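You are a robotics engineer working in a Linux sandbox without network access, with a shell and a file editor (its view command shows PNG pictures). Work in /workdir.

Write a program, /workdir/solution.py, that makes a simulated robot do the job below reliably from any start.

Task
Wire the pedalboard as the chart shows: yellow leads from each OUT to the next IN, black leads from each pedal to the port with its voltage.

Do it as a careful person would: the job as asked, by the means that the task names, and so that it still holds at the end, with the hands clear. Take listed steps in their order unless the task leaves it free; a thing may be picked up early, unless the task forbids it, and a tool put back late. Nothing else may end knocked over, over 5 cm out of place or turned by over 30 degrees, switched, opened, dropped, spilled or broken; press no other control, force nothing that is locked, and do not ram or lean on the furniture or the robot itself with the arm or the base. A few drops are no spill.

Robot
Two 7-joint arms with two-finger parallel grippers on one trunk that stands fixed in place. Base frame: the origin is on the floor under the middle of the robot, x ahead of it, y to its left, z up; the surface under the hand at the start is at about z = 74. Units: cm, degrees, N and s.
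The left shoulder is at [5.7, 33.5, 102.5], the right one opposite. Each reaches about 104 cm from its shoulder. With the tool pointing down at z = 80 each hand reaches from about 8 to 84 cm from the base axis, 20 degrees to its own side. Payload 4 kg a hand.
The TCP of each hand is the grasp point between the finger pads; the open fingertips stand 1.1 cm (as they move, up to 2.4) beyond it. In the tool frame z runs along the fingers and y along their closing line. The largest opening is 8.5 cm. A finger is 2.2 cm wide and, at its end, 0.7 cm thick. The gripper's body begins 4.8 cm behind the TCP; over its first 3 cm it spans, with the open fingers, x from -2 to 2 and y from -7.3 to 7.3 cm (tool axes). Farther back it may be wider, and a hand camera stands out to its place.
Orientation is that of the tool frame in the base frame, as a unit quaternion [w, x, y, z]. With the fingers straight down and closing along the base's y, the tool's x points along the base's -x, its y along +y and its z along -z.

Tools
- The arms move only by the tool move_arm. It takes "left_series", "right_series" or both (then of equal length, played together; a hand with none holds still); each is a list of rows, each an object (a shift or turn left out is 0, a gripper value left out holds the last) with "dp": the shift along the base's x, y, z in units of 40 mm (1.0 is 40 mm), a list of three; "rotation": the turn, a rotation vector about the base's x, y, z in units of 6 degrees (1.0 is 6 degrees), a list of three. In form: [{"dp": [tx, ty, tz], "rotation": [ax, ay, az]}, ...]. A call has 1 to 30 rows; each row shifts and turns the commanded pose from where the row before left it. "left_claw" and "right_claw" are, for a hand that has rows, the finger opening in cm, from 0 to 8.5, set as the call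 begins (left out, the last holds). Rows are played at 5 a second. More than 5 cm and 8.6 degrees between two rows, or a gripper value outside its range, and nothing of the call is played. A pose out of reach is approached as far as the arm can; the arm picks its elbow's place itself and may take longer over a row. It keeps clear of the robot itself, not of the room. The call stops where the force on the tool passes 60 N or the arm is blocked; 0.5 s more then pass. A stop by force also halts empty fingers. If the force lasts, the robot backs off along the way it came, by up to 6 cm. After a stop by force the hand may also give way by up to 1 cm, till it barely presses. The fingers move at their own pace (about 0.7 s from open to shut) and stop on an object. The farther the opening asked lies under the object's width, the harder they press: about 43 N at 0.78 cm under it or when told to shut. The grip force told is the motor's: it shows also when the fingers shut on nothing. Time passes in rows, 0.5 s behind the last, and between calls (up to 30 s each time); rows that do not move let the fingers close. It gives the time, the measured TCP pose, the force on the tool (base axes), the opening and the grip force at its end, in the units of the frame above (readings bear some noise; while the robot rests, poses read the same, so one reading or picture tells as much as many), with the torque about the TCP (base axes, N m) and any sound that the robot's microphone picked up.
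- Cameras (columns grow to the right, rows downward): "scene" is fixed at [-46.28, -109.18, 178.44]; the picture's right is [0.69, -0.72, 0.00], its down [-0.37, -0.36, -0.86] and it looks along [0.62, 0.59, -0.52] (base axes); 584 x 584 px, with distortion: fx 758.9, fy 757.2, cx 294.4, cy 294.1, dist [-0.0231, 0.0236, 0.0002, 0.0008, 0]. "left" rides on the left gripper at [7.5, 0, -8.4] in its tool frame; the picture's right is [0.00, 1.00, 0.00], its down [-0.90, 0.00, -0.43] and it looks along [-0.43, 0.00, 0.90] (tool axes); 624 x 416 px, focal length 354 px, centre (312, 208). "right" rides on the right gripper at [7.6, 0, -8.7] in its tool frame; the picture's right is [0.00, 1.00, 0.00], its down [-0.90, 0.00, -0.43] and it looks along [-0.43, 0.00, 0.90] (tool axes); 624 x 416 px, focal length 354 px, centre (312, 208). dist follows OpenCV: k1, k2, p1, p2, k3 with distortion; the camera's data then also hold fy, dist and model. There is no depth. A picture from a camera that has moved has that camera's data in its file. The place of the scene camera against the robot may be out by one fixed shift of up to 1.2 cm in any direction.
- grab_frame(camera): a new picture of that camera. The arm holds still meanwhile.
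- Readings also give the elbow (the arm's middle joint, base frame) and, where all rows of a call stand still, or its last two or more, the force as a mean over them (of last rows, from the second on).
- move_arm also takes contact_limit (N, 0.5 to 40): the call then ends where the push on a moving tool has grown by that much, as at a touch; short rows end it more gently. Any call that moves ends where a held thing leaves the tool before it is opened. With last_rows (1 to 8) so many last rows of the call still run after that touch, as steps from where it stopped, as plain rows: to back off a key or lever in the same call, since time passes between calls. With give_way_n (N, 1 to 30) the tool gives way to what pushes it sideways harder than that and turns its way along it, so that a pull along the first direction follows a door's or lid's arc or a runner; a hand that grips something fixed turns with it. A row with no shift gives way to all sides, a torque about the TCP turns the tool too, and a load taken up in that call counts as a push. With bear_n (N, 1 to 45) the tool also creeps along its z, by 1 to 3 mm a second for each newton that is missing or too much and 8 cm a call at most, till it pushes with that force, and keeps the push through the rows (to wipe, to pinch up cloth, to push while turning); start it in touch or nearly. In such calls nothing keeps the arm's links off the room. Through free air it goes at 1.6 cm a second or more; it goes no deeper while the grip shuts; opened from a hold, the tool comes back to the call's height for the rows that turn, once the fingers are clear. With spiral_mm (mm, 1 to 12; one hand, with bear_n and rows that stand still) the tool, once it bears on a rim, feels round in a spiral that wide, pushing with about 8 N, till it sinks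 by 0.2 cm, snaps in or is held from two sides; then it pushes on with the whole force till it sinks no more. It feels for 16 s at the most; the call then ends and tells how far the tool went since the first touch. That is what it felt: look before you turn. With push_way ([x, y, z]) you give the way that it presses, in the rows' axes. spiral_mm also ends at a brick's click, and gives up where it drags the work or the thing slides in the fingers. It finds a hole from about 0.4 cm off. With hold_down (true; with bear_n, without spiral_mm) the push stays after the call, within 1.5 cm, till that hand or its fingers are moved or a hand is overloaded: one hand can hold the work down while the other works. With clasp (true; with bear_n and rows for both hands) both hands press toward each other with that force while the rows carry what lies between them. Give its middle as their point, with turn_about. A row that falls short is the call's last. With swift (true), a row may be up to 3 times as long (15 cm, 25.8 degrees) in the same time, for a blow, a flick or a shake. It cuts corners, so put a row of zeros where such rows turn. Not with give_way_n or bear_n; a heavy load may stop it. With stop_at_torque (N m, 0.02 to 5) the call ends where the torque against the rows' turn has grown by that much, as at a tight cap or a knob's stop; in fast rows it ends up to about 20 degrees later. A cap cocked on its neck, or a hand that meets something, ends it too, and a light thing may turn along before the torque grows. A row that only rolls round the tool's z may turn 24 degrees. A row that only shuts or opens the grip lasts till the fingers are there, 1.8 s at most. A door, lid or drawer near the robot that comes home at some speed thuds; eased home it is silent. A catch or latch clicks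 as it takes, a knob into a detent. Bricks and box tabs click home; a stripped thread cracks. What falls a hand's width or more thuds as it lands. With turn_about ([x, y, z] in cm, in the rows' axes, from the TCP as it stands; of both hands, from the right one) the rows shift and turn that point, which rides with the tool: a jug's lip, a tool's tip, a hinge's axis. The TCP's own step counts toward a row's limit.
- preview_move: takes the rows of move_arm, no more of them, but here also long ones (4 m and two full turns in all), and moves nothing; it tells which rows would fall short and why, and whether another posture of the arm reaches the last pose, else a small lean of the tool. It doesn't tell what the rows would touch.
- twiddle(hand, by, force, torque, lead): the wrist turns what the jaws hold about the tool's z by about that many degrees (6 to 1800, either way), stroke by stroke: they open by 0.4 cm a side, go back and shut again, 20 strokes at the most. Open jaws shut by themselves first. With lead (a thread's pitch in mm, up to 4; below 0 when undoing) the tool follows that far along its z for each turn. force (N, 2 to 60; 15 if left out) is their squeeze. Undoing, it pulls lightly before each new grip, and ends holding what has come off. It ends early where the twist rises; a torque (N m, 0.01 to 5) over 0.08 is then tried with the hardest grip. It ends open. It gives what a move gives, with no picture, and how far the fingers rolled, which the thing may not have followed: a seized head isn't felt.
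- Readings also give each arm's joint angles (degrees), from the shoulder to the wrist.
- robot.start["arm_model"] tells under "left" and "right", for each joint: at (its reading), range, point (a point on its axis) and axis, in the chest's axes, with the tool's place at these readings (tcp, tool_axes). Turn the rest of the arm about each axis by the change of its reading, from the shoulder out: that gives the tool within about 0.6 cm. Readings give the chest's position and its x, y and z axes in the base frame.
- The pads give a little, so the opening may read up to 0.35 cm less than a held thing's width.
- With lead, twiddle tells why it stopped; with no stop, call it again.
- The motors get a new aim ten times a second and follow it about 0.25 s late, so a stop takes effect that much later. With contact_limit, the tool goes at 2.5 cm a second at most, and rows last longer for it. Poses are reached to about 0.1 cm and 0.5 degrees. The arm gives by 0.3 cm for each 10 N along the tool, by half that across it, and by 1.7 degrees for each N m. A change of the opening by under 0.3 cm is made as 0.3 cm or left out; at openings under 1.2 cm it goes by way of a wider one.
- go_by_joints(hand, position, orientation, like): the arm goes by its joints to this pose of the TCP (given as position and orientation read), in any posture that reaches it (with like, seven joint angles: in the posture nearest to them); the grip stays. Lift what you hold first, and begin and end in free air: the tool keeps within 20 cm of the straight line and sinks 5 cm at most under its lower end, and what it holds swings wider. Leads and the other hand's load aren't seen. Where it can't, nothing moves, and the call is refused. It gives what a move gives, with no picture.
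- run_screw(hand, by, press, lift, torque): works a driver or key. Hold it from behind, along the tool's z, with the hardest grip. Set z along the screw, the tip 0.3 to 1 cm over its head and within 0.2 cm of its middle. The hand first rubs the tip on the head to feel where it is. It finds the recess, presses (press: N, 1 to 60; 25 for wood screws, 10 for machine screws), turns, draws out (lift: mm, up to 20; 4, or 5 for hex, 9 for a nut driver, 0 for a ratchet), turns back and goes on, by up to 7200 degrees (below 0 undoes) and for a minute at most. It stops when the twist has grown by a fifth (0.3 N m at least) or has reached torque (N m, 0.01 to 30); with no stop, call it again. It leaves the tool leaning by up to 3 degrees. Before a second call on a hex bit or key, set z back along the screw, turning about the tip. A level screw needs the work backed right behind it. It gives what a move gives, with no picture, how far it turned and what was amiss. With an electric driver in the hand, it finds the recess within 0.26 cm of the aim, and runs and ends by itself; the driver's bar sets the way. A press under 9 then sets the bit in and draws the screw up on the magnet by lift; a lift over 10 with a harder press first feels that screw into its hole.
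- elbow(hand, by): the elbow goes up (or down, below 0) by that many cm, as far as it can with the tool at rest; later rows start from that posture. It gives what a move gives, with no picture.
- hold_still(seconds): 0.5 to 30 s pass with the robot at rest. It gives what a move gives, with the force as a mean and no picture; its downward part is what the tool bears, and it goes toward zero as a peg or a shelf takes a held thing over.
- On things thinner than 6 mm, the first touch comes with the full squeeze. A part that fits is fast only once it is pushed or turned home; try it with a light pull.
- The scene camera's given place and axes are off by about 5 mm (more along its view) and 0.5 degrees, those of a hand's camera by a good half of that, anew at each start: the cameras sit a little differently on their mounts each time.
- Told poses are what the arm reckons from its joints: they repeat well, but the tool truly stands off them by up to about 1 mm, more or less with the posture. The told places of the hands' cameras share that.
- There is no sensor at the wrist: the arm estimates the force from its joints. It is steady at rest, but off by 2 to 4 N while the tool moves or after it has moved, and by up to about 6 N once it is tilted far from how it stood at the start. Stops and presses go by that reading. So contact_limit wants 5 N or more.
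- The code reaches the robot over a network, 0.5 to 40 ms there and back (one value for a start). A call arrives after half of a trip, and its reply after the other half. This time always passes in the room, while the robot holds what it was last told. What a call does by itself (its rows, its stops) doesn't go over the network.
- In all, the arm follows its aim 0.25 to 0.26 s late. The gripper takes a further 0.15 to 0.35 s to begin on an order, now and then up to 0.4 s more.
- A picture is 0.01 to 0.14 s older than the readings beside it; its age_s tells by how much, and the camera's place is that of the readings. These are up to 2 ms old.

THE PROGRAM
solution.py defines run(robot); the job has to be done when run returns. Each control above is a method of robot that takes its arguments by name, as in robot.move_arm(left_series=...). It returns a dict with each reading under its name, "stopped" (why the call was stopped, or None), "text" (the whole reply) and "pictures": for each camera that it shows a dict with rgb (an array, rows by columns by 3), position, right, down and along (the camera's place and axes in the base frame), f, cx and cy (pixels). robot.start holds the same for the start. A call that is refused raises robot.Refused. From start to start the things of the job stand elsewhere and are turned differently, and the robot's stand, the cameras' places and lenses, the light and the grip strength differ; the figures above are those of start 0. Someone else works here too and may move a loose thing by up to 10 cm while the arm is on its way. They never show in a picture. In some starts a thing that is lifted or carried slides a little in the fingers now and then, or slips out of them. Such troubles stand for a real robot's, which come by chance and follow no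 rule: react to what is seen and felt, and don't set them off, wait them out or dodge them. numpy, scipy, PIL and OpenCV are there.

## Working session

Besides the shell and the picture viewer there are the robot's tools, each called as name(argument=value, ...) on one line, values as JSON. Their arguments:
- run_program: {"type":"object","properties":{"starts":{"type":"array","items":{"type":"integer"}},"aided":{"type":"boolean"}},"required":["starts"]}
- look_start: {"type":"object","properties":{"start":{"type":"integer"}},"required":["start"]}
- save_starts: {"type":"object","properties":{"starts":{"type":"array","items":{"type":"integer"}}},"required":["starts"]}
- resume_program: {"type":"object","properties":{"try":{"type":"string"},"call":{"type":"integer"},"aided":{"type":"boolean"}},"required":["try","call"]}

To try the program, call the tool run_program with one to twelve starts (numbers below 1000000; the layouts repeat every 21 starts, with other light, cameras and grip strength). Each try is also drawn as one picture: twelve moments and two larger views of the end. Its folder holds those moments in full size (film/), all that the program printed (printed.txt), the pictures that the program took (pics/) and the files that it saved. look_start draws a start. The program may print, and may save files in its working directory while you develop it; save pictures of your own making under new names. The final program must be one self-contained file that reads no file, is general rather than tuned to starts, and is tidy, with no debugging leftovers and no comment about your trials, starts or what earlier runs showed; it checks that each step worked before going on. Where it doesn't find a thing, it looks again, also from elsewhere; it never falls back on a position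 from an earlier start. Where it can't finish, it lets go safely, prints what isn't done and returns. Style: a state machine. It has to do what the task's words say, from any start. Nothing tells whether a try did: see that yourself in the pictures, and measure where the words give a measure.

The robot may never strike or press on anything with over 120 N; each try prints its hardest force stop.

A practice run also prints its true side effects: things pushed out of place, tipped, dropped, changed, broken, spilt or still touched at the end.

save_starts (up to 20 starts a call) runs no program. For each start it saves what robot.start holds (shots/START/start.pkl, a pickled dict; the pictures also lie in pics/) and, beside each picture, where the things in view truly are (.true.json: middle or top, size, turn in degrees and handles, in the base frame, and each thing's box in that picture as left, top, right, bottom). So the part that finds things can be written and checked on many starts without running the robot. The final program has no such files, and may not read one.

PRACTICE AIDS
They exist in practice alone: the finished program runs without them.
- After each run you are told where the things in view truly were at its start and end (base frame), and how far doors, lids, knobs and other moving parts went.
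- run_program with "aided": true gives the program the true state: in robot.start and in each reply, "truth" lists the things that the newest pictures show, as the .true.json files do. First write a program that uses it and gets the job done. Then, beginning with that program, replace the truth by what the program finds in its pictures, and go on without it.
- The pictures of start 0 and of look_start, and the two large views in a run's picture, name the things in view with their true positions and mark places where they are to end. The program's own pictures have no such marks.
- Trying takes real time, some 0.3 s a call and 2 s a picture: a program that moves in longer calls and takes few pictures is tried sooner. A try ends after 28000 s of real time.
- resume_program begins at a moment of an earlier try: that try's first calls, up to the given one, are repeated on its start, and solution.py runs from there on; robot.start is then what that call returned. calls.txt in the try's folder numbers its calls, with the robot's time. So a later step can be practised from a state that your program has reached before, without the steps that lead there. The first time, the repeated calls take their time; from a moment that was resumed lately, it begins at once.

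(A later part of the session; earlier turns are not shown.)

```bash
cd /workdir; cat src/e_leads.py
```

```text
# ---------------------------------------------------------------- the leads

BODY, RELIEF = 3.1, 1.0             # lengths of a plug's body and of the sleeve behind it


@dataclass(frozen=True)
class Kind:
    """A kind of lead."""
    name: str
    tip: float                      # length of the metal tip
    radius: float
    sleeve_radius: float
    cable_radius: float
    cable_length: float


PATCH = Kind("yellow", 3.0, 0.7, 0.48, 0.27, 28.5)
POWER = Kind("black", 0.9, 0.55, 0.38, 0.175, 32.8)
KINDS = (PATCH, POWER)


@dataclass(frozen=True, eq=False)
class Piece:
    """A short straight piece of a lead's cable; match tells how well it was seen."""
    kind: Kind
    middle: np.ndarray
    yaw: float
    pitch: float = 0.0
    match: float = 1.0
    socket: Socket = None           # the one that it is in

    EXTENT = (-1.6, 1.6)            # how far along it pictures are compared

    @property
    def radius(self):
        return self.kind.cable_radius

    @property
    def cylinders(self):
        """Radius, back and front of each coloured part."""
        return [(self.radius, -9.0, 9.0)]

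    @cached_property
    def axis(self):
        return heading(self.yaw, self.pitch)

    def at(self, ahead):
        return self.middle + np.multiply.outer(ahead, self.axis)

    def surroundings(self, step):
        """Distances along and across it at which pictures are compared."""
        width = self.radius + 0.6
        return [values.ravel() for values in np.meshgrid(np.arange(*self.EXTENT, step),
                                                         np.linspace(-width, width, round(2 * width / step) + 1))]

    def render(self, eye, rays, blur):
        """How much of each ray from an eye it covers."""
        offset, slope = eye - self.middle, rays @ self.axis
        sine = np.sqrt(np.maximum(1 - slope ** 2, 1e-4))
        aside = np.abs(rays @ np.cross(self.axis, offset)) / sine
        along = (offset @ self.axis - (rays @ offset) * slope) / sine ** 2
        depth = -np.inf
        for radius, back, front in self.cylinders:
            bulge = np.sqrt(np.maximum(radius ** 2 - aside ** 2, 1e-4)) * np.abs(slope)
            depth = np.maximum(depth, np.minimum(radius - aside, np.minimum(front - along, along - back) * sine + bulge))
        return 0.5 + 0.5 * np.tanh(depth / blur)


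@dataclass(frozen=True, eq=False)
class Plug(Piece):
    """A plug, by the middle of its body."""

    EXTENT = (-3.3, 2.7)

    @classmethod
    def seated(cls, kind, socket, short=0.0, yaw=0.0):
        """A plug in a socket, so far short of home; one that is barely in droops."""
        pitch = np.interp(short, [1.2, 1.6, 1.9], [0.0, 1.5, 5.0])
        return cls(kind, socket.mouth - (BODY / 2 + short) * heading(yaw, pitch), yaw, pitch, socket=socket)

    @property
    def radius(self):
        return self.kind.radius

    @property
    def cylinders(self):
        return [(self.radius, -BODY / 2, BODY / 2), (self.kind.sleeve_radius - 0.04, -BODY / 2 - RELIEF / 2, 0.0),
                (self.kind.sleeve_radius - 0.11, -BODY / 2 - RELIEF, 0.0), (self.kind.cable_radius, -9.0, 0.0)]

    @property
    def tip(self):
        return self.at(BODY / 2 + self.kind.tip)

    @property
    def rear(self):
        return self.at(-BODY / 2 - RELIEF)


@dataclass(eq=False)
class Lead:
    """A cable's course, in steps of 1 cm from its first plug to its second; an unseen plug has no match."""
    kind: Kind
    plugs: list
    course: np.ndarray

    @property
    def sockets(self):
        return {plug.socket for plug in self.plugs} - {None}

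    @cached_property
    def beads(self):
        """Balls that make up the lead: rows of u, v, h and radius."""
        kind, cable = self.kind, np.vstack([self.course, (self.course[1:] + self.course[:-1]) / 2])
        parts = [(cable, kind.cable_radius)]
        for plug in self.plugs:
            parts += [(plug.at(np.linspace(-1.3, 1.3, 6)), kind.radius), (plug.at(np.array([-2.0])), kind.sleeve_radius),
                      (np.linspace(plug.at(1.8), plug.tip, 5), 0.3)]
        return np.vstack([np.insert(points, 3, radius, axis=1) for points, radius in parts])

    def far_plug(self, plug):
        return self.plugs[plug is self.plugs[0]]

    def outer_plug(self, side):
        """The plug that lies farther left (side above 0) or right."""
        return max(self.plugs, key=lambda plug: side * plug.middle[1])

    def pieces(self, plug):
        """What a hand might take to move a plug: pairs of a piece and how far it is behind that plug."""
        course = self.course if plug is self.plugs[0] else self.course[::-1]
        pieces = [(Piece(self.kind, course[step], bearing(course[step - 1] - course[step + 1])), step + BODY / 2 + RELIEF)
                  for step in range(2, len(course) - 2, 2)]
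        far = self.far_plug(plug)
        return pieces + [(end, gap(end.middle, plug.middle)) for end in (plug, far) if end.match and not end.socket]


# ---------------------------------------------------------------- seeing the leads

BLIND_COST, OVERHANG_COST = 0.8, 0.35       # for a cm of cable that a picture can't show, or that is off the table
KINK_COST = 8.0


def likeness(model, seen, weight, across):
    """How well what is seen (last axis) correlates with a model; something along one flank is partly forgiven."""
    best = 0.0
    for flank, price in ((0.0, 0.0), (1.0, 0.07), (-1.0, 0.07)):
        share = weight * ((across * flank <= 0) | (model > 0.5))
        share = share / (share.sum(-1, keepdims=True) + 1e-6)
        a, b = (values - (share * values).sum(-1, keepdims=True) for values in (model, seen))
        spread = np.sqrt((share * a * a).sum(-1) * ((share * b * b).sum(-1) + 0.002) + 1e-9)
        best = np.maximum(best, (share * a * b).sum(-1) / spread - price)
    return best * ((weight * model).sum(-1) > 0.65 * model.sum())


class TopView:
    """A picture laid flat on the table, with maps of how much each spot looks like each kind of lead."""
    HEIGHT = 0.4

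    def __init__(self, picture, board, middle, half_size, cell=0.1):
        self.picture, self.cell = picture, cell
        self.corner = np.array([middle[0] - half_size[0], middle[1] - half_size[1], self.HEIGHT])
        self.points = grid(self.corner, cell * INWARD, cell * LEFTWARD, *(int(2 * half / cell) for half in half_size))
        rgb = picture.sample(picture.rgb, self.points) + 1.0
        hidden = np.zeros(rgb.shape[:2], np.uint8)
        for low, high in board.boxes:
            corners = self.flatten(np.array(list(itertools.product(*zip(low, high)))))
            cv2.fillConvexPoly(hidden, cv2.convexHull(self.cells(corners).round().astype(np.int32)), 1)
        valid = picture.shows(self.points) & (board.margin(self.points) > 0.3) & (hidden == 0)
        bare = np.where(valid[..., None], rgb, np.median(rgb[valid], axis=0) if valid.any() else 1.0)
        bare = cv2.resize(bare, None, fx=cell / 0.4, fy=cell / 0.4, interpolation=cv2.INTER_AREA)
        bare = cv2.medianBlur(np.clip(bare, 1, 255).astype(np.uint8), 15).astype(np.float32)
        red, _, blue = np.moveaxis(rgb / cv2.resize(cv2.blur(bare, (5, 5)), rgb.shape[1::-1]), -1, 0)
        self.valid = valid.astype(np.float32)
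        self.blind_cost = np.where(board.margin(self.points) > 0.3, BLIND_COST, OVERHANG_COST)
        self.maps = {PATCH: np.clip((red - blue) / np.maximum(red, 0.55) / 0.7, 0, 1) * self.valid,
                     POWER: np.clip((0.9 - np.maximum(red, blue)) / 0.6, 0, 1) * self.valid}

    def flatten(self, points, height=HEIGHT):
        """Where the camera's rays through points reach a height."""
        eye = self.picture.eye
        return eye + (points - eye) * (eye[2] - np.asarray(height))[..., None] / np.maximum(eye[2] - points[..., 2:], 1.0)

    def cells(self, points):
        return ((points[..., :2] - self.corner[:2]) / self.cell)[..., ::-1]

    def read(self, image, points, outside=0.0):
        """A map's values at flat points, given in rows and columns."""
        return cv2.remap(image, self.cells(points).astype(np.float32), None, cv2.INTER_LINEAR,
                         borderMode=cv2.BORDER_CONSTANT, borderValue=outside)

    def search(self, guess, alongs, asides, turns):
        """The best match of a piece among its shifts and turns, taken to lie on the table."""
        along, across = guess.surroundings(0.2)
        model = replace(guess, middle=np.zeros(3), yaw=0.0, pitch=0.0).render(
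            100 * UP, unit(np.stack([along, across, np.full_like(along, -100)], -1)), 0.15)
        ahead, aside, yaws = (values.ravel() for values in np.meshgrid(alongs, asides, guess.yaw + np.asarray(turns)))
        forward, sideways = heading(yaws), heading(yaws + 90.0)
        middles = self.flatten(guess.middle) + ahead[:, None] * forward + aside[:, None] * sideways
        points = middles[:, None] + along[:, None] * forward[:, None] + across[:, None] * sideways[:, None]
        match = likeness(model, self.read(self.maps[guess.kind], points), self.read(self.valid, points), across)
        best = np.argmax(match - 0.01 * (ahead ** 2 + aside ** 2))
        return replace(guess, middle=self.flatten(middles[best], guess.radius), yaw=yaws[best], pitch=0.0, match=match[best])

    def plugs(self, kind):
        """What looks like loose plugs of a kind, best first."""
        thick = cv2.GaussianBlur(self.maps[kind], (0, 0), 0.4 / self.cell)
        peaks = (thick > 0.5) & (thick == cv2.dilate(thick, np.ones((int(1.2 / self.cell) | 1,) * 2, np.uint8)))
        found, kept = [], []
        for spot in self.points[peaks][np.argsort(-thick[peaks])[:40]]:
            if not any(gap(spot, self.flatten(plug.middle)) < 1.6 and plug.match > 0.92 for plug in found):
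                plug = self.search(Plug(kind, spot, 0.0), np.arange(-1.2, 1.3, 0.4), (-0.3, 0.0, 0.3), range(-180, 180, 10))
                if plug.match > 0.6:
                    found.append(fit_piece(plug, [self], lying=True))
        for plug in sorted(found, key=lambda plug: -plug.match):
            if plug.match > 0.7 and not any(overlap(plug, better) for better in kept):
                kept.append(plug)
        return kept

    def trace(self, plug):
        """Smooth ways along the cable from a plug: for each cm the places, bearings, costs and parents, best first."""
        kind = plug.kind
        sight = np.maximum(self.maps[kind] / (0.7 if kind is PATCH else 0.55), 0.6 * self.maps[KINDS[kind is PATCH]])
        miss = np.where(self.valid, 3.0 * (1 - np.minimum(sight, 1)) ** 2, self.blind_cost).astype(np.float32)
        turns, asides = np.arange(-30.0, 31.0, 6.0), np.array([0.0, 0.2, -0.2, 0.4, -0.4, 0.6, -0.6])
        places = self.flatten(plug.rear) + asides[:, None] * heading(plug.yaw + 90.0)
        steps = [(places, np.full(7, plug.yaw + 180.0), (asides / 0.4) ** 2, None)]
        for _ in range(int(kind.cable_length) + 8):
            places, bearings, costs, _ = steps[-1]
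            bearings = bearings[:, None] + turns
            ahead = heading(bearings)
            costs = costs[:, None] + (turns / 22.0) ** 2 + sum(
                self.read(miss, places[:, None] + share * ahead, BLIND_COST) for share in (0.5, 1.0)) / 2
            places, bearings, costs = (places[:, None] + ahead).reshape(-1, 3), bearings.ravel(), costs.ravel()
            order = np.argsort(costs)
            cells = np.floor(np.column_stack([places[order, :2] / 0.25, bearings[order] / 12.0])) @ [1e6, 1e3, 1.0]
            best = order[np.sort(np.unique(cells, return_index=True)[1])[:400]]
            steps.append((places[best], bearings[best], costs[best], best // len(turns)))
        return steps

    def course(self, steps, step, index, plugs):
        """The traced way that ends at a step's state, raised where it runs up to seated plugs."""
        points = []
        for places, _, _, parents in steps[step::-1]:
            points.append(places[index])
            index = index if parents is None else parents[index]
        flat, radius = np.array(points[::-1]), plugs[0].kind.cable_radius
        rise = np.zeros(step + 1)
        for plug, away in zip(plugs, (np.arange(step + 1.0), np.arange(step, -1.0, -1))):
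            rise = np.maximum(rise, bool(plug.socket) * np.cos(np.minimum(away, 16.0) * np.pi / 32) ** 2)
        course = self.flatten(flat, radius + rise * (SOCKET_H - radius))
        if len(plugs) == 2 and all(plug.socket for plug in plugs):      # a loop stands out from its plugs and sags
            for _ in range(3):
                course = self.flatten(flat, np.maximum(SOCKET_H - ((course[:, 0] + BODY + RELIEF) / 7.4) ** 2, radius))
        return course


def overlap(a, b):
    """Whether two plugs are the same thing seen twice."""
    return gap(a.at(np.array([-1.0, 0.0, 1.0]))[:, None], b.at(np.array([-1.0, 0.0, 1.0]))).min() < 0.8


def fit_piece(guess, views, lying=False):
    """The piece's pose that best explains the views; a lying piece is taken to be flat on the table."""
    if lying:
        guess = replace(guess, middle=views[0].flatten(guess.middle, guess.radius), pitch=0.0)
    along, across = guess.surroundings(1.2 * views[0].cell)
    around = guess.at(along) + across[:, None] * heading(guess.yaw + 90.0)
    patches = [(view, unit(around - view.picture.eye), view.read(view.maps[guess.kind], view.flatten(around)[None])[0],
                view.read(view.valid, view.flatten(around)[None])[0]) for view in views]

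    def pose(values):
        rise, pitch = (0.0, 0.0) if lying else values[4:]
        return replace(guess, middle=guess.middle + [values[1], values[2], rise], yaw=guess.yaw + 10 * values[3],
                       pitch=guess.pitch + 10 * pitch)

    def misfit(values):
        piece = pose(values)
        return np.concatenate([*(((1 + values[0]) * piece.render(view.picture.eye, rays, 1.4 * view.cell) - seen) * weight
                                 for view, rays, seen, weight in patches), 0.1 * values])

    fitted = pose(least_squares(misfit, np.zeros(4 if lying else 6), loss="cauchy", f_scale=0.3, max_nfev=12).x)
    return replace(fitted, match=min(likeness(fitted.render(view.picture.eye, rays, 1.4 * view.cell), seen, weight, across)
                                     for view, rays, seen, weight in patches))


def plug_in(view, kind, socket):
    """How well a view shows a plug's rear end before a socket, and how far short of home that plug is."""
    points = grid(socket.mouth + 1.3 * LEFTWARD, -0.1 * INWARD, -0.1 * LEFTWARD, 80, 27)
    seen, shown = (view.read(image, view.flatten(points)) for image in (view.maps[kind], view.valid))
    points, seen = points[shown > 0.99], seen[shown > 0.99]
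    rays, fits = unit(points - view.picture.eye), [(0.0, 0.0)]
    for short, yaw in itertools.product(np.arange(-0.3, kind.tip, 0.1), np.arange(-6.0, 6.1, 1.5)):
        plug = Plug.seated(kind, socket, short, yaw)
        near = np.abs(points[:, 0] - plug.at(-BODY / 2)[0]) < 1.5
        if near.sum() > 400:
            fits.append((likeness(plug.render(view.picture.eye, rays[near], 0.08), seen[near], np.ones(near.sum()),
                                  points[near, 1] - socket.v), short))
    return max(fits)


def slide_of(plug, picture):
    """How far ahead of its expected place a held plug is, by the front rim of its body; 0 if that doesn't show."""
    ahead, around = np.arange(-1.4, 1.41, 0.04), np.linspace(-0.8, 0.8, 15)
    back = np.outer(np.cos(around), heading(plug.yaw, plug.pitch + 90.0)) + np.outer(np.sin(around), heading(plug.yaw + 90.0))
    colours = picture.sample(picture.rgb, plug.at(BODY / 2 - 0.1 + ahead)[:, None] + plug.radius * back).mean(1) + 8.0
    strength = colours[:, :2].min(1) / colours[:, 2] if plug.kind is PATCH else 1.0 / colours.max(1)
    fall = np.convolve(np.log(strength), [-1, -1, -1, 0, 1, 1, 1], "valid") / 3
    rim = np.argmax(fall * np.exp(-ahead[3:-3] ** 2 / 2))
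    return ahead[3 + rim] if fall[rim] > 0.25 else 0.0


def triangulate(views, pieces):
    """A piece that was found flat in each of two views, at the height where both agree."""
    heights = np.arange(pieces[0].radius, 7.0, 0.1)
    first, second = (view.flatten(piece.middle, heights) for view, piece in zip(views, pieces))
    best = np.abs((first - second) @ heading(pieces[1].yaw + 90.0)).argmin()
    return replace(pieces[1], middle=second[best])


def join(view, steps, start, end):
    """The cheapest traced way from one plug to another: its cost, and the lead."""
    seated = bool(start.socket) + bool(end.socket)
    length, spread = start.kind.cable_length + 1.5 * seated, 1.2 + seated
    goal, best = view.flatten(end.rear), (np.inf, 0, 0)
    for step in range(int(length - 3 * spread), len(steps)):
        places, bearings, costs, _ = steps[step]
        offset = goal - places
        ahead = np.clip(offset @ end.axis, -0.5, 0.5)
        total = (costs + (gap(offset, ahead[:, None] * end.axis) / (0.5 if end.socket else 0.35)) ** 2
                 + (wrap(bearings - end.yaw) / 25.0) ** 2 + ((step + ahead - length) / spread) ** 2)
        best = min(best, (total.min(), step, total.argmin()))
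    return best[0], Lead(start.kind, [start, end], view.course(steps, *best[1:], [start, end]))


def bridge(plugs, views, traces):
    """The cheapest way to join two plugs' traces across a kink that neither can follow: its cost, and the lead."""
    (first, first_way, first_cost), (second, second_way, second_cost) = (
        [np.array([step[part][0] for step in steps]) for part in range(3)] for steps in traces)
    missing = plugs[0].kind.cable_length - np.add.outer(np.arange(len(first)), np.arange(len(second)))
    leap, bend = gap(first[:, None], second), wrap(first_way[:, None] - second_way - 180.0)
    total = np.where((missing > leap - 1.0) & (leap < 6.0),
                     first_cost[:, None] + second_cost + KINK_COST + np.abs(missing) + (bend / 35.0) ** 2, np.inf)
    a, b = (view.course(steps, step, 0, [plug])
            for plug, view, steps, step in zip(plugs, views, traces, np.unravel_index(total.argmin(), total.shape)))
    between = np.linspace(a[-1], b[-1], int(gap(a[-1], b[-1])) + 2)[1:-1]
    return total.min(), Lead(plugs[0].kind, list(plugs), np.vstack([a, between, b[::-1]]))


def find_leads(views, kind, seated, partners):
    """The leads of a kind; seated lists its plugs that are in sockets, partners the sockets meant to share a lead."""
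    sightings = [(plug.match - 0.004 * gap(plug.middle, view.picture.eye), plug)
                 for view in views for plug in view.plugs(kind)]
    plugs = list(seated)
    for _, plug in sorted(sightings, key=lambda sighting: -sighting[0]):
        if len(plugs) < 9 and not any(overlap(plug, known) for known in plugs):
            plugs.append(plug)
    traces = {(plug, view): view.trace(plug) for plug in plugs for view in views if view.picture.shows(plug.rear)}

    def worth(plug):
        return 100.0 if plug.socket else 20.0 + 80.0 * (plug.match - 0.9)

    options = []
    for a, b in itertools.combinations(plugs, 2):
        ways = [join(view, traces[start, view], start, end)
                for view in views for start, end in ((a, b), (b, a)) if (start, view) in traces]
        nearest = [min((view for view in views if (plug, view) in traces), default=None,
                       key=lambda view: gap(view.picture.eye, plug.middle)) for plug in (a, b)]
        if None not in nearest:
            ways.append(bridge((a, b), nearest, [traces[pair] for pair in zip((a, b), nearest)]))
        if ways:
            cost, lead = min(ways, key=lambda way: way[0])
            options.append((cost - worth(a) - worth(b) - 12.0 * ({a.socket, b.socket} in partners), lead))
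    for (plug, view), steps in traces.items():
        step = int(kind.cable_length)
        course = view.course(steps, step, 0, [plug])
        yaw = bearing(course[-1] - course[-3])
        unseen = Plug(kind, course[-1] + (RELIEF + BODY / 2) * heading(yaw), yaw, match=0.0)
        options.append((steps[step][2][0] + 6.0 - worth(plug), Lead(kind, [plug, unseen], course)))
    options = [option for option in options if option[0] < 0]
    best_cost, best = 0.0, []
    for chosen in itertools.chain.from_iterable(itertools.combinations(options, count) for count in (1, 2, 3)):
        used = [plug for _, lead in chosen for plug in lead.plugs]
        cost = sum(cost for cost, _ in chosen)
        if cost < best_cost and len(set(used)) == len(used):
            best_cost, best = cost, [lead for _, lead in chosen]
    return best
```

```bash
cd /workdir; sed -n 1,300p src/f_plan.py
```

```text
# ---------------------------------------------------------------- holding and carrying

FINGERTIP, FINGER_HALF_WIDTH = 2.38, 1.1    # beyond the TCP with the fingers nearly shut; across their closing line
TABLE_GAP = 0.08                    # left under the fingertips
BITE = 0.65                         # the most that the fingertips reach past a piece's axis
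SAG = 0.1                           # a lifted piece hangs so much lower in the fingers
CARRY_H, LAY_H = 6.5, 1.5
HOIST_H, TOUCH_H = 45.0, 37.0       # a power lead held so high hangs free, or just touches the table
HOIST_LEAN = 30.0                   # up there the wrist leans back toward the robot, for reach
STANDOFF = 1.0                      # between a socket and the tip that is about to enter it


def hand_gap(pose, opening, points):
    """How far points are from the hand and its camera."""
    local = (points - pose.place) @ pose.axes
    x, y, z = np.abs(local[:, 0]), np.abs(local[:, 1]), local[:, 2]
    half = opening / 2
    thickness = np.interp(z, [-7.8, -6.6, -2.0, -1.4], [3.75, 2.0, 2.0, FINGER_HALF_WIDTH])
    width = np.interp(z, [-10.0, -8.4, -6.6, -2.7, -1.4, FINGERTIP],
                      [3.75, 5.0, 6.3 + 0.12 * opening, half + 3.1, half + 1.4, half + 0.8])
    outside = np.linalg.norm(np.maximum([x - thickness, y - width, z - FINGERTIP], 0.0), axis=0)
    return np.minimum(outside, np.linalg.norm(local - CAMERA_PLACE, axis=1) - 3.2)


@dataclass(frozen=True, eq=False)
class Hold:
    """How a hand takes a piece: tilt is the hand's when the piece is level; a half turn puts the camera ahead of it."""
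    hand: str
    piece: Piece
    tilt: float
    turn: float = 0.0
    roll: float = 0.0
    slide: float = 0.0              # how far the piece has slid ahead in the fingers

    @property
    def opening(self):
        return max(2 * self.piece.radius + 0.9, 1.4)

    @cached_property
    def lean(self):
        pitch = -self.piece.pitch if self.turn else self.piece.pitch
        return Pose(np.zeros(3), self.piece.yaw + self.turn, self.tilt + pitch, self.roll)

    @cached_property
    def bite(self):
        """How far the fingertips' middle can get past the piece's axis."""
        _, tilt, roll = np.abs(np.sin(np.radians(self.lean.angles)))
        lowest = FINGER_HALF_WIDTH * tilt + (self.opening / 2 + 0.75) * roll
        return min(self.piece.middle[2] - lowest - TABLE_GAP, BITE)

    @cached_property
    def pose(self):
        nip = self.piece.at(-0.15) + self.bite * replace(self.lean, tilt=0.0).axes[:, 2]
        return self.lean.shifted(nip - FINGERTIP * self.lean.axes[:, 2])

    def backed_off(self, distance):
        return self.pose.shifted(distance * (0.2 * UP - 0.8 * self.pose.axes[:, 2]))

    def room(self, beads):
        """How far the hand keeps from each bead on its way down."""
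        return np.min([hand_gap(self.backed_off(distance), self.opening, beads[:, :3])
                       for distance in (0.0, 2.0, 4.0)], axis=0) - beads[:, 3]

    def riding(self, point, pose):
        """Where a point of the piece is with the hand at a pose."""
        offset = point + self.slide * self.piece.axis - SAG * UP - self.pose.place
        return pose.place + pose.axes @ (offset @ self.pose.axes)

    def held(self, pose):
        """The piece with the hand at a pose."""
        axis = self.riding(self.piece.at(1.0), pose) - self.riding(self.piece.middle, pose)
        return replace(self.piece, middle=self.riding(self.piece.middle, pose), yaw=bearing(axis),
                       pitch=math.degrees(math.asin(axis[2])))

    def placing(self, point, place, lean):
        """The hand's pose, turned like lean, that has a point of the piece at a place."""
        return lean.shifted(place - self.riding(point, lean))

    def carrying(self, middle, yaw):
        """The hand's pose that has the piece level at a place."""
        roll = -HOIST_LEAN * math.sin(math.radians(yaw + self.turn)) * (middle[2] >= TOUCH_H)
        return self.placing(self.piece.middle, middle, Pose(np.zeros(3), yaw + self.turn, self.tilt, roll))


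@dataclass(frozen=True, eq=False)
class Move:
    """A piece taken and carried through stations (place, yaw): into a socket, or to be laid down at the last."""
    hold: Hold
    stations: list
    socket: Socket = None

    def holding(self, **changes):
        return replace(self, hold=replace(self.hold, **changes))

    def looks(self, arms):
        """Two poses from which the hand sees the piece, the first from the side."""
        pose = self.hold.pose
        side = np.sign((arms.shoulder(self.hold.hand) - pose.place) @ pose.axes[:, 1]) * pose.axes[:, 1]
        return [self.hold.backed_off(13.0).shifted(7.0 * side), self.hold.backed_off(7.0)]

    def route(self):
        """The hand's poses from the lift on."""
        lift = self.hold.pose.shifted(max(CARRY_H - self.hold.piece.middle[2], 0.0) * UP)
        return [lift] * (not self.hold.piece.socket) + [self.hold.carrying(*station) for station in self.stations]

    def plugged(self, depth):
        """The hand's pose with the plug's tip so deep in the socket."""
        return self.hold.carrying(self.socket.mouth + (depth - self.hold.piece.kind.tip - BODY / 2) * INWARD, 0.0)

    def laid_down(self):
        return self.hold.carrying(lifted(self.stations[-1][0], LAY_H), self.stations[-1][1])


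def trail(lead, tail, *places):
    """Where a lead's far end comes to lie when its other end is drawn straight from place to place."""
    length = max(gap(*(plug.middle for plug in lead.plugs)), lead.kind.cable_length + 3.0)
    for start, goal in zip(places, places[1:]):
        for share in np.linspace(0.1, 1.0, 10):
            way = lifted(start + share * (goal - start) - tail, 0.0)
            tail = tail + np.maximum(gap(way, 0.0) - length, 0.0)[..., None] * unit(way)
    return tail


# ---------------------------------------------------------------- planning

@dataclass(frozen=True)
class Link:
    """Two sockets that one lead is to join."""
    kind: Kind
    left: Socket
    right: Socket

    def __str__(self):
        return f"{self.kind.name} lead between {self.left} and {self.right}"

    @property
    def sockets(self):
        return {self.left, self.right}

    @property
    def middle(self):
        return (self.left.v + self.right.v) / 2

    @property
    def span(self):
        return self.left.v - self.right.v

    @property
    def half_width(self):
        """Of the part of the table that its loop will cover."""
        return max(self.span / 2 + 1.5, 5.5)

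    @property
    def depth(self):
        return BODY + RELIEF + min(2 * self.kind.cable_length / math.pi - self.span / 2, 13.0) + 1.5

    def covers(self, points):
        """Whether its loop would come to lie over any of some points."""
        return bool(((points[..., 0] > -self.depth) & (np.abs(points[..., 1] - self.middle) < self.half_width)).any())


def list_links(sockets, chain):
    """The links in working order: the widest patch link, then from left to right, so that no loop traps a lead."""
    ends = [(PATCH, sockets[a, "OUT"], sockets[b, "IN"]) for a, b in zip(chain, chain[1:])]
    ends += [(POWER, sockets[pedal, "power"], sockets[SUPPLY, sockets[pedal, "power"].label]) for pedal in PEDALS]
    links = [Link(kind, *sorted(pair, key=lambda socket: -socket.v)) for kind, *pair in ends]
    first = max(links, key=lambda link: link.span * (link.kind is PATCH))
    return sorted(links, key=lambda link: (link is not first, -link.middle))


SEAT_TILTS = {12.0: 0.0, 20.0: 1.5, 6.0: 2.0, 28.0: 6.0}        # with their costs: a leaning hand has a shallow bite
RELAY_LEANS = ([(tilt, 0.0) for tilt in (0.0, 12.0, -12.0, 24.0, -24.0, -34.0, -44.0)]
               + [(0.0, roll) for roll in (10.0, -10.0, 17.0, -17.0)])
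MOST_ROLL = {PATCH: 17.0, POWER: 10.0}      # with more, the upper finger misses the plug
RELAY_COST = 10.0                   # of a move that seats nothing
DRAG_COST, JAM_COST, HOIST_COST, UNPLUG_COST = 10.0, 20.0, 20.0, 40.0
UNDER_COST = 3.0                    # for each cm that a lead is left in the way of a loop
TIDY_LIMIT = 65.0                   # no more is spent on getting it out of the way
BRINK, RESCUE_LIMIT = 1.2, 40.0     # a plug so near to the table's edge is fetched back, at this cost at most
MIRED = 8.0                         # a plug whose place costs more than this is better dragged out
MOST_PUSH = 5.0                     # a lead that is pushed farther along itself bows out
NEAR_END = 9.0                      # a plug follows a piece of cable that is held so near to it
NO_BEAD = np.array([99.0, 0.0, 0.0, 0.0])
BEST_LANE = {PATCH: -9.0, POWER: -14.0}     # a stiff lead swings outward when its plug is turned to a socket


def is_arched(beads):
    """Which beads are cable that stands out high from the sockets, so that fingertips can get under it."""
    return (beads[:, 2] > 2.6) & (beads[:, 0] < -7.0)


class Planner:
    """Proposes moves for the leads as they were last seen; costs are in rough units of trouble."""

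    def __init__(self, arms, board, leads, made, setbacks):
        self.arms, self.board, self.leads, self.made, self.setbacks = arms, board, leads, made, setbacks
        self.arches = np.vstack([NO_BEAD, *(lead.beads[is_arched(lead.beads)] for lead in leads if len(lead.sockets) == 2)])

    def moves(self, links, tidy):
        """Moves that bring on the first of the open links, best first; with tidy, other leads make way first."""
        link, shares = links[0], self.share_out(links)
        begun = link in shares and shares[link].sockets
        for kind in (POWER, PATCH) if tidy else ():
            options = []
            for later, lead in shares.items():
                if later is not link and lead.kind is kind and not lead.sockets:
                    shift, limit = self.way_out(lead, links[:links.index(later)])
                    if shift < -20.0 or (shift and link.covers(lead.beads) and (begun or shift < 0)):
                        options += [(cost, move) for cost, move in self.parkings(lead, np.sign(shift), limit)
                                    if cost < TIDY_LIMIT + UNDER_COST * abs(shift)]
                        options += [(cost, move) for cost, move in self.uncoverings(lead, link) if cost < TIDY_LIMIT]
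            yield from self.ranked(options, 5)
        if link in shares and len(shares[link].sockets) < 2:
            lead = shares[link]
            plug, socket, side = self.next_plug(lead, link)
            yield from self.ranked([*self.seatings(lead, plug, socket, side), *self.stagings(lead, plug, socket, side),
                                    *self.clearings(lead, plug), *self.drags(lead, plug),
                                    *(() if begun else self.fetchings(link))], 20)

    def ranked(self, options, count):
        """The cheapest few moves that keep clear of the boxes and within reach."""
        moves = (move for cost, move in sorted(options, key=lambda option: option[0]) if cost < np.inf)
        return itertools.islice(filter(self.is_clear, moves), count)

    def path(self, move):
        end = move.plugged(move.hold.piece.kind.tip) if move.socket else move.laid_down()
        return [*move.looks(self.arms), move.hold.pose, *move.route(), end]

    def is_clear(self, move, path=None, margin=0.3):
        path = path or self.path(move)
        poses = (a.toward(b, share) for a, b in zip(path, path[1:]) for share in (0.0, 0.25, 0.5, 0.75, 1.0))
        return all(self.arms.within_reach(move.hold.hand, pose)
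                   and hand_gap(pose, move.hold.opening, self.board.skin).min() > margin for pose in poses)

    def share_out(self, links):
        """Which lead is to make each link: the one that is in it, else so that the leads move least."""
        shares = {link: lead for link in links for lead in self.leads if lead.sockets & link.sockets}

        def effort(link, lead):
            order = links.index(link)
            shift, _ = self.way_out(lead, links[:order])
            distance = link.middle - lead.course[:, 1].mean()
            head = lead.outer_plug(shift or distance).middle
            cramped = self.cramping(head) + max(2.0 - gap(self.others(lead, seated=[False])[:, :3], head).min(), 0.0)
            return abs(shift) + RELAY_COST * bool(shift) + 0.005 * distance ** 2 + (6.0 - order) * cramped

        for kind in KINDS:
            free = [lead for lead in self.leads if lead.kind is kind and not lead.sockets]
            wanting = [link for link in links if link.kind is kind and link not in shares][:len(free)]
            shares.update(zip(wanting, min(itertools.permutations(free, len(wanting)),
                                           key=lambda order: sum(map(effort, wanting, order)))))
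        return shares

    def way_out(self, lead, links):
        """How far left a lead must go to be out from under the loops of some links, and past which v."""
        if not any(link.covers(lead.beads) for link in links):
            return 0.0, None
        left = max(link.middle + link.half_width for link in links)
        right = min(link.middle - link.half_width for link in links)
        length, along = gap(*(plug.tip for plug in lead.plugs)), lead.beads[:, 1]
        ways = [(left - along.min(), left)] * bool(left + length < self.board.left + 1.0)
        ways += [(right - along.max(), right)] * bool(right - length > self.board.right - 1.0)
        return min(ways, key=lambda way: abs(way[0]), default=(0.0, None))

    def next_plug(self, lead, link):
        """The plug to seat next, its socket and the side that this is on; a first plug pulls its lead along."""
        sockets = {1.0: link.left, -1.0: link.right}
        if lead.sockets:
            side = 1.0 if link.right in lead.sockets else -1.0
            return next(plug for plug in lead.plugs if not plug.socket), sockets[side], side
        side = math.copysign(1.0, link.middle - lead.course[:, 1].mean())
        head, tail = lead.outer_plug(side).middle, lead.outer_plug(-side).middle
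        if gap(tail, sockets[side].mouth) < lead.kind.cable_length + 6.0 and self.mire(lead, tail) > max(self.mire(lead, head), MIRED):
            side = -side
        return lead.outer_plug(side), sockets[side], side

    def others(self, lead, seated=(False, True)):
        """The beads of the other leads, or of just the loose or the seated ones."""
        return np.vstack([NO_BEAD, *(own.beads for own in self.leads if own is not lead and bool(own.sockets) in seated)])

    def sidestep(self, hold):
        """How far in front of a hold the fingers come down, to push back a loop that stands over it."""
        if not hold.piece.socket:
            for step in (0.0, 1.5, 2.5, 3.5):
                if hold.room(self.arches + step * np.append(INWARD, 0.0)).min() > 0.9:
                    return step
        return 0.0

    def trouble(self, hold, lead, socket=None):
        """The cost of a hold: endless if it can't be taken, high if other cables are in the fingers' way."""
        if (not self.arms.within_reach(hold.hand, hold.pose) or self.board.margin(hold.piece.middle) < 0.8
                or hand_gap(hold.pose, hold.opening, self.board.skin).min() < 0.4):
            return np.inf
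        beads, step = self.others(lead), self.sidestep(hold)
        if not isinstance(hold.piece, Plug) and gap(beads[:, :3], hold.piece.middle).min() < 0.6:
            return np.inf
        beads[:, 0] += step * is_arched(beads)
        room = hold.room(beads)
```

```bash
cd /workdir; sed -n 301,600p src/f_plan.py
```

```text
        if ((room < 0.0) & (beads[:, 2] > 3.0) & (beads[:, 3] > 0.5)).any():        # a seated plug does not give way
            return np.inf
        room = (room - np.interp(beads[:, 2], [2.9, 3.4], [0.0, 0.8])).min()       # the fingers' links can catch a high cable
        near = [failed for failed in self.setbacks if gap(failed.hold.piece.middle, hold.piece.middle) < 2.5]
        alike = [failed for failed in self.setbacks if (failed.hold.hand, failed.hold.tilt) == (hold.hand, hold.tilt)
                 and (failed in near or socket and failed.socket == socket)]
        return (np.interp(room, [-0.15, 0.1, 0.6], [40.0, 6.0, 0.0]) + np.interp(abs(hold.pose.yaw), [100, 170], [0, 6])
                + 4.0 * step + 3.5 * len(near) * (len(near) + 1) + 2.0 * len(alike))

    def mire(self, lead, places):
        """The cost of a plug's lying at places: in or by loops, where it can't be seen, or where moves have failed."""
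        loops = self.others(lead, seated=[True])
        lack = np.interp(loops[:, 2], [0.5, 2.9, 4.1], [2.4, 3.2, 4.8]) - gap(places[..., None, :], loops[:, :3])
        unseen = sum(20.0 * (gap(places, plug.middle) < 7.0) for plug in lead.plugs if not plug.match)
        failed = sum(5.0 * (gap(places, move.hold.piece.middle) < 3.0) for move in self.setbacks)
        inside = ((loops[:, 2] > 1.5) & (loops[:, 0] < places[..., :1]) & (np.abs(loops[:, 1] - places[..., 1:2]) < 0.5)).any(-1)
        return 10.0 * (np.maximum(lack.max(-1), 0.0) + inside) + unseen + failed

    def cramping(self, places):
        """How much room a hand lacks between the boxes and plugs that lie at places."""
        to_boxes = np.minimum(self.board.clearance(lifted(places, 6.5)), self.board.clearance(lifted(places, 14.0)) - 1.5)
        return np.maximum(6.5 - to_boxes, 0.0)

    def crowding(self, lead, heads, tails):
        """The cost of laying a lead straight from each head to each tail."""
        beads, shares = self.others(lead), np.linspace(-0.05, 1.05, 23)
        points = heads[:, None] + shares[:, None] * (tails - heads)[:, None]
        room, nearest = cKDTree(beads[:, :2]).query(points[..., :2])
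        weight = np.interp(shares, [0.05, 0.1, 0.9, 0.95], [4.0, 0.3, 0.3, 2.0])
        weight = np.where(beads[nearest, 3] > 0.5, 1.0 + 1.5 * weight, weight)
        cost = (weight * np.maximum(1.0 - room / 3.5, 0.0) ** 2).sum(1)
        for ends, weight in ((heads, 2.0), (tails, 1.0)):
            cost += weight * (self.cramping(ends) + 2.0 * np.maximum(4.0 - self.board.margin(ends), 0.0))
        return cost

    def sweeping(self, lead, start, tail, heads, tails):
        """The cost of shoving other loose leads aside when a lead swings from one line to others."""
        beads, sides = self.others(lead, seated=[False]), []
        for a, b in ((start[None], tail[None]), (heads, tails)):
            share = (beads[:, 1] - a[:, 1:2]) / (b[:, 1:2] - a[:, 1:2] + 1e-6)
            sides.append(np.sign(beads[:, 0] - a[:, :1] - share * (b[:, :1] - a[:, :1])) * (np.abs(share - 0.5) < 0.5))
        return 0.15 * (sides[0] * sides[1] < 0).sum(1)

    def lanes(self):
        return np.arange(self.board.front + 3.0, -6.0, 1.5)

    def strain(self, hand, tilt, socket):
        """The cost of working at a socket with a hand at a tilt; the arm needs reach to spare for rocking a plug."""
        slack = self.arms.slack(hand, socket.mouth + 2.0 * (UP - INWARD), heading(0.0, tilt - 90.0))
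        return SEAT_TILTS[tilt] + np.interp(slack, [1.5, 2.5, 4.5], [20.0, 3.0, 0.0])

    def in_socket(self, socket, pull_out):
        """Ways to push a plug home that is part way in, or else to pull it out and lay it down."""
        for plug in (plug for lead in self.leads for plug in lead.plugs if plug.socket == socket):
            for hand, tilt in itertools.product(HANDS, SEAT_TILTS):
                hold, cost = Hold(hand, plug, tilt), self.strain(hand, tilt, socket)
                if self.arms.within_reach(hand, hold.pose):
                    further, move = self.withdrawal(hold, socket) if pull_out else (0.0, Move(hold, [], socket))
                    yield cost + 0.2 * further, move

    def withdrawal(self, hold, socket):
        """The cost and the move of taking a held plug back from a socket, to a good place for another try."""
        lead, plug = min(((lead, plug) for lead in self.leads for plug in lead.plugs if lead.kind is hold.piece.kind),
                         key=lambda pair: gap(pair[1].middle, hold.piece.middle))
        stations = self.approach(lead.kind, socket)[::-1]
        start, far = stations[-1][0], lead.far_plug(plug)
        if not far.socket:
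            far = replace(far, middle=trail(lead, far.middle, plug.middle, start))
        options = [(200.0, Move(hold, stations + [(start - 6.0 * INWARD, 0.0)]))]
        for side in [math.copysign(1.0, socket.v - far.middle[1])] if far.socket else (1.0, -1.0):
            spots, run, yaws, _, costs = self.spots(lead, start, far, side)
            costs = costs + np.minimum(self.staging_cost(lead, socket, side, spots, yaws), RELAY_COST)
            costs[self.arms.slack(hold.hand, lifted(spots, 3.0), heading(yaws, hold.tilt - 90.0)) < 2.5] = np.inf
            options += [(costs[best], Move(hold, stations + [(spots[best] - run[best], yaws[best]), (spots[best], yaws[best])]))
                        for best in np.argsort(costs)[:20]]
        return next(((cost, move) for cost, move in sorted(options, key=lambda option: option[0])
                     if self.is_clear(move, [*move.route()[-3:], move.laid_down()])), options[0])

    @staticmethod
    def approach(kind, socket):
        """The last stations before a socket."""
        ready = socket.mouth - (BODY / 2 + kind.tip + STANDOFF) * INWARD
        return [(lifted(ready, CARRY_H), 0.0), (ready, 0.0)]

    def seatings(self, lead, plug, socket, side):
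        """Ways to carry a plug straight into its socket."""
        if not plug.match:
            return
        start, yaw = lifted(plug.middle, CARRY_H), wrap(plug.yaw, 90.0 * side)
        way, approach, routes = side * (socket.v - start[1]), self.approach(lead.kind, socket), []
        if lead.sockets or way < 8.0:
            routes.append((0.0, [(np.array([-9.5, (start[1] + socket.v) / 2, CARRY_H]), yaw / 2)] + approach))
        else:
            for lane in self.lanes():
                stations = [(np.array([lane, v, CARRY_H]), 90.0 * side)
                            for v in (start[1] + side * min(way - 7.0, 10.0), socket.v - side * 7.0)] + approach
                tail = trail(lead, lead.far_plug(plug).middle, start, *(place for place, _ in stations[:3]))
                head = np.array([-12.0, socket.v, 0.0])
                hemmed = max(4.0 - gap(self.others(lead)[:, :3], tail).min(), 0.0)
                routes.append((0.3 * self.crowding(lead, head[None], tail[None])[0] + 2.0 * hemmed
                               + 0.2 * abs(lane - BEST_LANE[lead.kind]), stations))
        least = min(cost for cost, _ in routes)
        for hand, tilt in itertools.product(HANDS, SEAT_TILTS):
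            hold = Hold(hand, replace(plug, yaw=yaw), tilt)
            trouble = self.trouble(hold, lead, socket) + self.strain(hand, tilt, socket)
            for cost, stations in routes:
                yield trouble + min(cost - least, 5.0), Move(hold, stations, socket)

    def staging_cost(self, lead, socket, side, spots, yaws):
        """How ill plugs that lie at spots are placed for one hand to take them and seat them."""
        reached = np.zeros(len(spots), bool)
        for hand, tilt in itertools.product(HANDS, list(SEAT_TILTS)[:2]):
            if self.strain(hand, tilt, socket) < 4.0:
                reached |= self.arms.slack(hand, lifted(spots, 2.5), heading(yaws, tilt - 90.0)) > 4.0
        past = side * (spots[:, 1] - socket.v)
        return ~reached * (10.0 + 0.5 * np.abs(past)) + 0.5 * np.maximum(past, 0.0) * (not lead.sockets)

    def stagings(self, lead, plug, socket, side):
        """Ways to lay a plug where one hand can take it and seat it."""
        return self.relays(lead, plug, side, lambda spots, yaws, _: self.staging_cost(lead, socket, side, spots, yaws))

    def parkings(self, lead, side, limit):
        """Ways to pull a lead by its outer end to one side, till all of it is past a v, or first to free that end."""
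        def shortfall(spots, _, tails):
            under = side * (limit - tails[:, 1]) + BODY / 2 + lead.kind.tip + 1.5
            off_lane = np.abs(tails[:, 0] - BEST_LANE[lead.kind]) + np.abs(spots[:, 0] - BEST_LANE[lead.kind])
            helps = (side * (tails[:, 1] - tail.middle[1]) > 3.0) | (self.cramping(spots) < self.cramping(head.middle) - 1.0)
            return np.where(helps, UNDER_COST * np.maximum(under, 0.0) + 0.2 * off_lane, np.inf)

        head, tail = lead.outer_plug(side), lead.outer_plug(-side)
        return self.relays(lead, head, side, shortfall)

    def uncoverings(self, lead, link):
        """Ways to lay a plug that a link's loop would hide in front of that loop; parking its lead is better."""
        for side in (1.0, -1.0):
            if link.covers(lead.outer_plug(side).middle):
                yield from self.relays(lead, lead.outer_plug(side), side,
                                       lambda spots, *_: np.where(spots[:, 0] < -link.depth - 1.5, 35.0, np.inf))

    def clearings(self, lead, plug):
        """Ways to shift the loose leads that lie against a plug, or against the one that it can be dragged by."""
        for loose, end, side in itertools.product(self.leads, lead.plugs, (1.0, -1.0)):
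            if loose is not lead and not (loose.sockets or end.socket) and gap(loose.beads[:, :3], end.middle).min() < 3.0:
                yield from ((cost + (RELAY_COST + DRAG_COST) * (end is not plug), move)
                            for cost, move in self.partings(loose, side, end.middle))

    def partings(self, lead, side, place):
        """Ways to move a lead away from a place by its outer end; a limp lead's other end follows only a pull."""
        def shortfall(spots, _, tails):
            room = gap(spots[:, None] + np.linspace(-0.1, 1.1, 25)[:, None] * (tails - spots)[:, None], place).min(1)
            follows = lead.kind is PATCH or gap(head.middle, place) < 1.5 * NEAR_END or gap(tails, tail.middle) > 3.0
            return np.where(follows & (room > gap(lead.beads[:, :3], place).min() + 1.0),
                            4.0 * np.maximum(4.5 - room, 0.0) + 0.3 * gap(spots, head.middle), np.inf)

        head, tail = lead.outer_plug(side), lead.outer_plug(-side)
        yield from ((cost + self.jam(lead, tail), move) for cost, move in self.relays(lead, head, side, shortfall))
        yield from ((cost + RELAY_COST, move) for cost, move in self.hoists(lead, head, side, shortfall))

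    def rescues(self):
        """Ways to pull a loose lead back that could slide over the table's edge, by its other end."""
        for lead in self.leads:
            outer, inner = sorted(lead.plugs, key=lambda plug: self.board.margin(plug.middle))
            if not lead.sockets and self.board.margin(outer.middle) < BRINK:
                ways = self.relays(lead, inner, math.copysign(1.0, inner.middle[1] - outer.middle[1]), lambda spots, _, tails:
                                   np.where(self.board.margin(tails) > BRINK + 2.0, 0.2 * gap(spots, inner.middle), np.inf))
                yield from ((cost, move) for cost, move in ways if cost < RESCUE_LIMIT)

    def drags(self, lead, plug):
        """Ways to drag a plug that is hard to get at by its lead's other plug, which may have to leave its socket."""
        def shortfall(spots, yaws, tails):
            cost = DRAG_COST + self.jam(lead, plug) + 4.0 * self.cramping(tails + NEAR_END * heading(yaws))
            return np.where(gap(tails, plug.middle) > 2.5, cost, np.inf)

        far = lead.far_plug(plug)
        if far.socket:
            return [(UNPLUG_COST + cost, move) for cost, move in self.in_socket(far.socket, pull_out=True)]
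        return self.relays(lead, far, math.copysign(1.0, far.middle[1] - plug.middle[1]), shortfall)

    def fetchings(self, link):
        """Ways to hoist any loose lead for a link by its far end, and to lay its near end where that can be seated."""
        for lead in self.leads:
            if lead.kind is link.kind and not lead.sockets:
                plug, socket, side = self.next_plug(lead, link)
                yield from self.hoists(lead, lead.far_plug(plug), -side, lambda _, yaws, tails:
                                       self.staging_cost(lead, socket, side, tails, wrap(yaws + 180.0)))

    def jam(self, lead, plug):
        """The cost of pulling on a power lead's end that lies against another loose lead, which tends to come along."""
        end, beads = lead.beads[gap(lead.beads[:, :3], plug.middle) < NEAR_END], self.others(lead, seated=[False])
        return JAM_COST * (lead.kind is POWER and (gap(end[:, None, :3], beads[:, :3]) - end[:, 3:] - beads[:, 3]).min() < 0.3)

    def places(self):
        """Places over the table at which a plug may be laid down."""
        along = np.arange(self.board.right + 3.0, self.board.left - 2.0, 1.5)
        return np.stack(np.meshgrid(self.lanes(), along, CARRY_H), -1).reshape(-1, 3)

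    def spots(self, lead, start, far, side):
        """Places to lay a plug that is at start: each with the last straight run to it, its yaw, tail and cost."""
        spots = self.places()
        shifts = spots - start
        run = np.maximum(np.abs(shifts[:, 1:2]) - 12.0, 0.0) * np.sign(shifts[:, 1:2]) * LEFTWARD
        if far.socket:
            tails = np.tile([-10.0, far.socket.v + 3.0 * side, 0.0], (len(spots), 1))
            slack = lead.kind.cable_length - gap(spots, tails)
            costs = np.where((slack > 4.5) & (slack < 14.0), 0.5 * slack - 2.0, np.inf)
        else:
            turning = trail(lead, far.middle, start, spots - run)
            tails, push = trail(lead, turning, spots - run, spots), gap(start, far.middle) - gap(spots, far.middle)
            costs = (np.where(push < MOST_PUSH, 0.6 * np.maximum(push, 0.0), np.inf) + self.mire(lead, tails)
                     + self.sweeping(lead, start, far.middle, spots - run, turning))
        yaws = wrap(bearing(spots - tails), 90.0 * side)
        costs = costs + self.crowding(lead, spots, tails) + 1.5 * self.mire(lead, spots) + 0.05 * gap(spots, start)
        return spots, run, yaws, tails, np.where(np.abs(yaws - 90.0 * side) < 60.0, costs, np.inf)

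    def holds(self, lead, piece, behind=0.0):
        """Ways to hold a piece that is so far behind the plug to be laid down, with their costs."""
        most_roll = MOST_ROLL[lead.kind] * isinstance(piece, Plug)
        for hand, half_turn, (tilt, roll) in itertools.product(HANDS, (0.0, 180.0), RELAY_LEANS):
            hold = Hold(hand, piece, tilt, -math.copysign(half_turn, piece.yaw), roll)
            trouble = self.trouble(hold, lead) if abs(roll) <= most_roll else np.inf
            if trouble < np.inf:
                yield trouble + (0.06 * abs(tilt) + 0.025 * roll ** 2) * (1 + bool(behind)) + bool(half_turn) + 0.5 * behind, hold

    def reaches(self, hold, places, yaws):
        """Whether the hand can lay what it holds down at places."""
        return self.arms.slack(hold.hand, lifted(places, 3.0), heading(yaws + hold.turn, hold.tilt - 90.0)) > 2.5

    def relays(self, lead, plug, side, shortfall):
        """Ways to lay a plug down elsewhere, held by itself or its cable; shortfall rates the places, yaws and tails."""
        start = lifted(plug.middle, CARRY_H)
        spots, run, yaws, tails, costs = self.spots(lead, start, lead.far_plug(plug), side)
        costs = costs + RELAY_COST + shortfall(spots, yaws, tails)
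        for piece, behind in lead.pieces(plug):
            flipped = behind > 0 and isinstance(piece, Plug)
            piece = replace(piece, yaw=wrap(piece.yaw, 90.0 * side * (-1 if flipped else 1)))
            if behind < NEAR_END:
                facing, places = yaws, spots - behind * heading(yaws)
                follows = not behind or lead.kind is PATCH or (places - piece.middle) @ piece.axis < 0.6 * MOST_PUSH
            elif lead.kind is POWER or lead.sockets:        # only a stiff, loose lead shifts as a whole
                continue
            else:
                facing, places = np.full(len(spots), piece.yaw), piece.middle + lifted(spots - start, CARRY_H - piece.middle[2])
                follows = (gap(spots, start) < 9.0) & (np.abs((spots - start) @ piece.axis) < MOST_PUSH)
            safe = np.minimum(self.board.margin(places), self.board.margin(spots)) > (4.5 if behind else 0.0)
            rated = np.where(follows & safe & (gap(places, piece.middle) > 3.0), costs + self.staleness(piece, places), np.inf)
            for trouble, hold in self.holds(lead, piece, behind) if rated.min() < np.inf else ():
                own = np.where(self.reaches(hold, places, facing), rated, np.inf)
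                best = own.argmin()
                yield own[best] + trouble, Move(hold, [(places[best] - run[best], facing[best]), (places[best], facing[best])])

    def hoists(self, lead, plug, side, shortfall):
        """Ways to lift a limp lead right off the table by a plug, which frees it from others, and to lay it out afresh."""
        if lead.kind is PATCH or lead.sockets or not plug.match:
            return
        length, facing = lead.kind.cable_length + BODY + RELIEF, 90.0 * side
        spots, yaws = np.repeat(self.places(), 3, axis=0), np.tile(facing + np.array([-10.0, 0.0, 10.0]), len(self.places()))
        tails = spots - length * heading(yaws)
        landings = lifted(tails - 3.0 * heading(yaws), HOIST_H)
        costs = (RELAY_COST + HOIST_COST + shortfall(spots, yaws, tails) + self.crowding(lead, spots, tails) + self.staleness(plug, spots)
                 + self.mire(lead, spots) + self.mire(lead, tails) + self.mire(lead, landings) + 0.05 * gap(spots, plug.middle))
        costs[(self.board.margin(landings) < 4.5) | (landings[:, 0] > -8.0)] = np.inf
        peaks = lifted(np.linspace(lead.far_plug(plug).middle, plug.middle, 9)[:5], HOIST_H)
        peaks[:, 0] = np.clip(peaks[:, 0], self.board.front + 6.0, -9.0)
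        for trouble, hold in self.holds(lead, replace(plug, yaw=wrap(plug.yaw, facing))) if costs.min() < np.inf else ():
            way = hold.carrying(peaks[0], facing).axes[:, 2]
            over_peaks, over_landings = (self.arms.slack(hold.hand, places - 2.0 * way, way) > 2.5 for places in (peaks, landings))
            own = np.where(self.reaches(hold, spots, yaws) & over_landings & over_peaks.any(), costs, np.inf)
            best, peak = own.argmin(), over_peaks.argmax()
            stations = [peaks[peak], landings[best], lifted(landings[best], TOUCH_H), spots[best]]
            yield own[best] + trouble + peak, Move(hold, [(place, yaws[best]) for place in stations])

    def staleness(self, piece, places):
        """The cost of laying a piece where the last few moves laid one, or of taking up again what they laid down."""
        laid = [move.stations[-1][0] for move in self.made[-8:] if not move.socket and move.hold.piece.kind is piece.kind]
        again = sum(gap(piece.middle, place) < NEAR_END for place in laid)
        return 6.0 * (sum(gap(places, place) < 4.5 for place in laid) + max(again - 1, 0))
```

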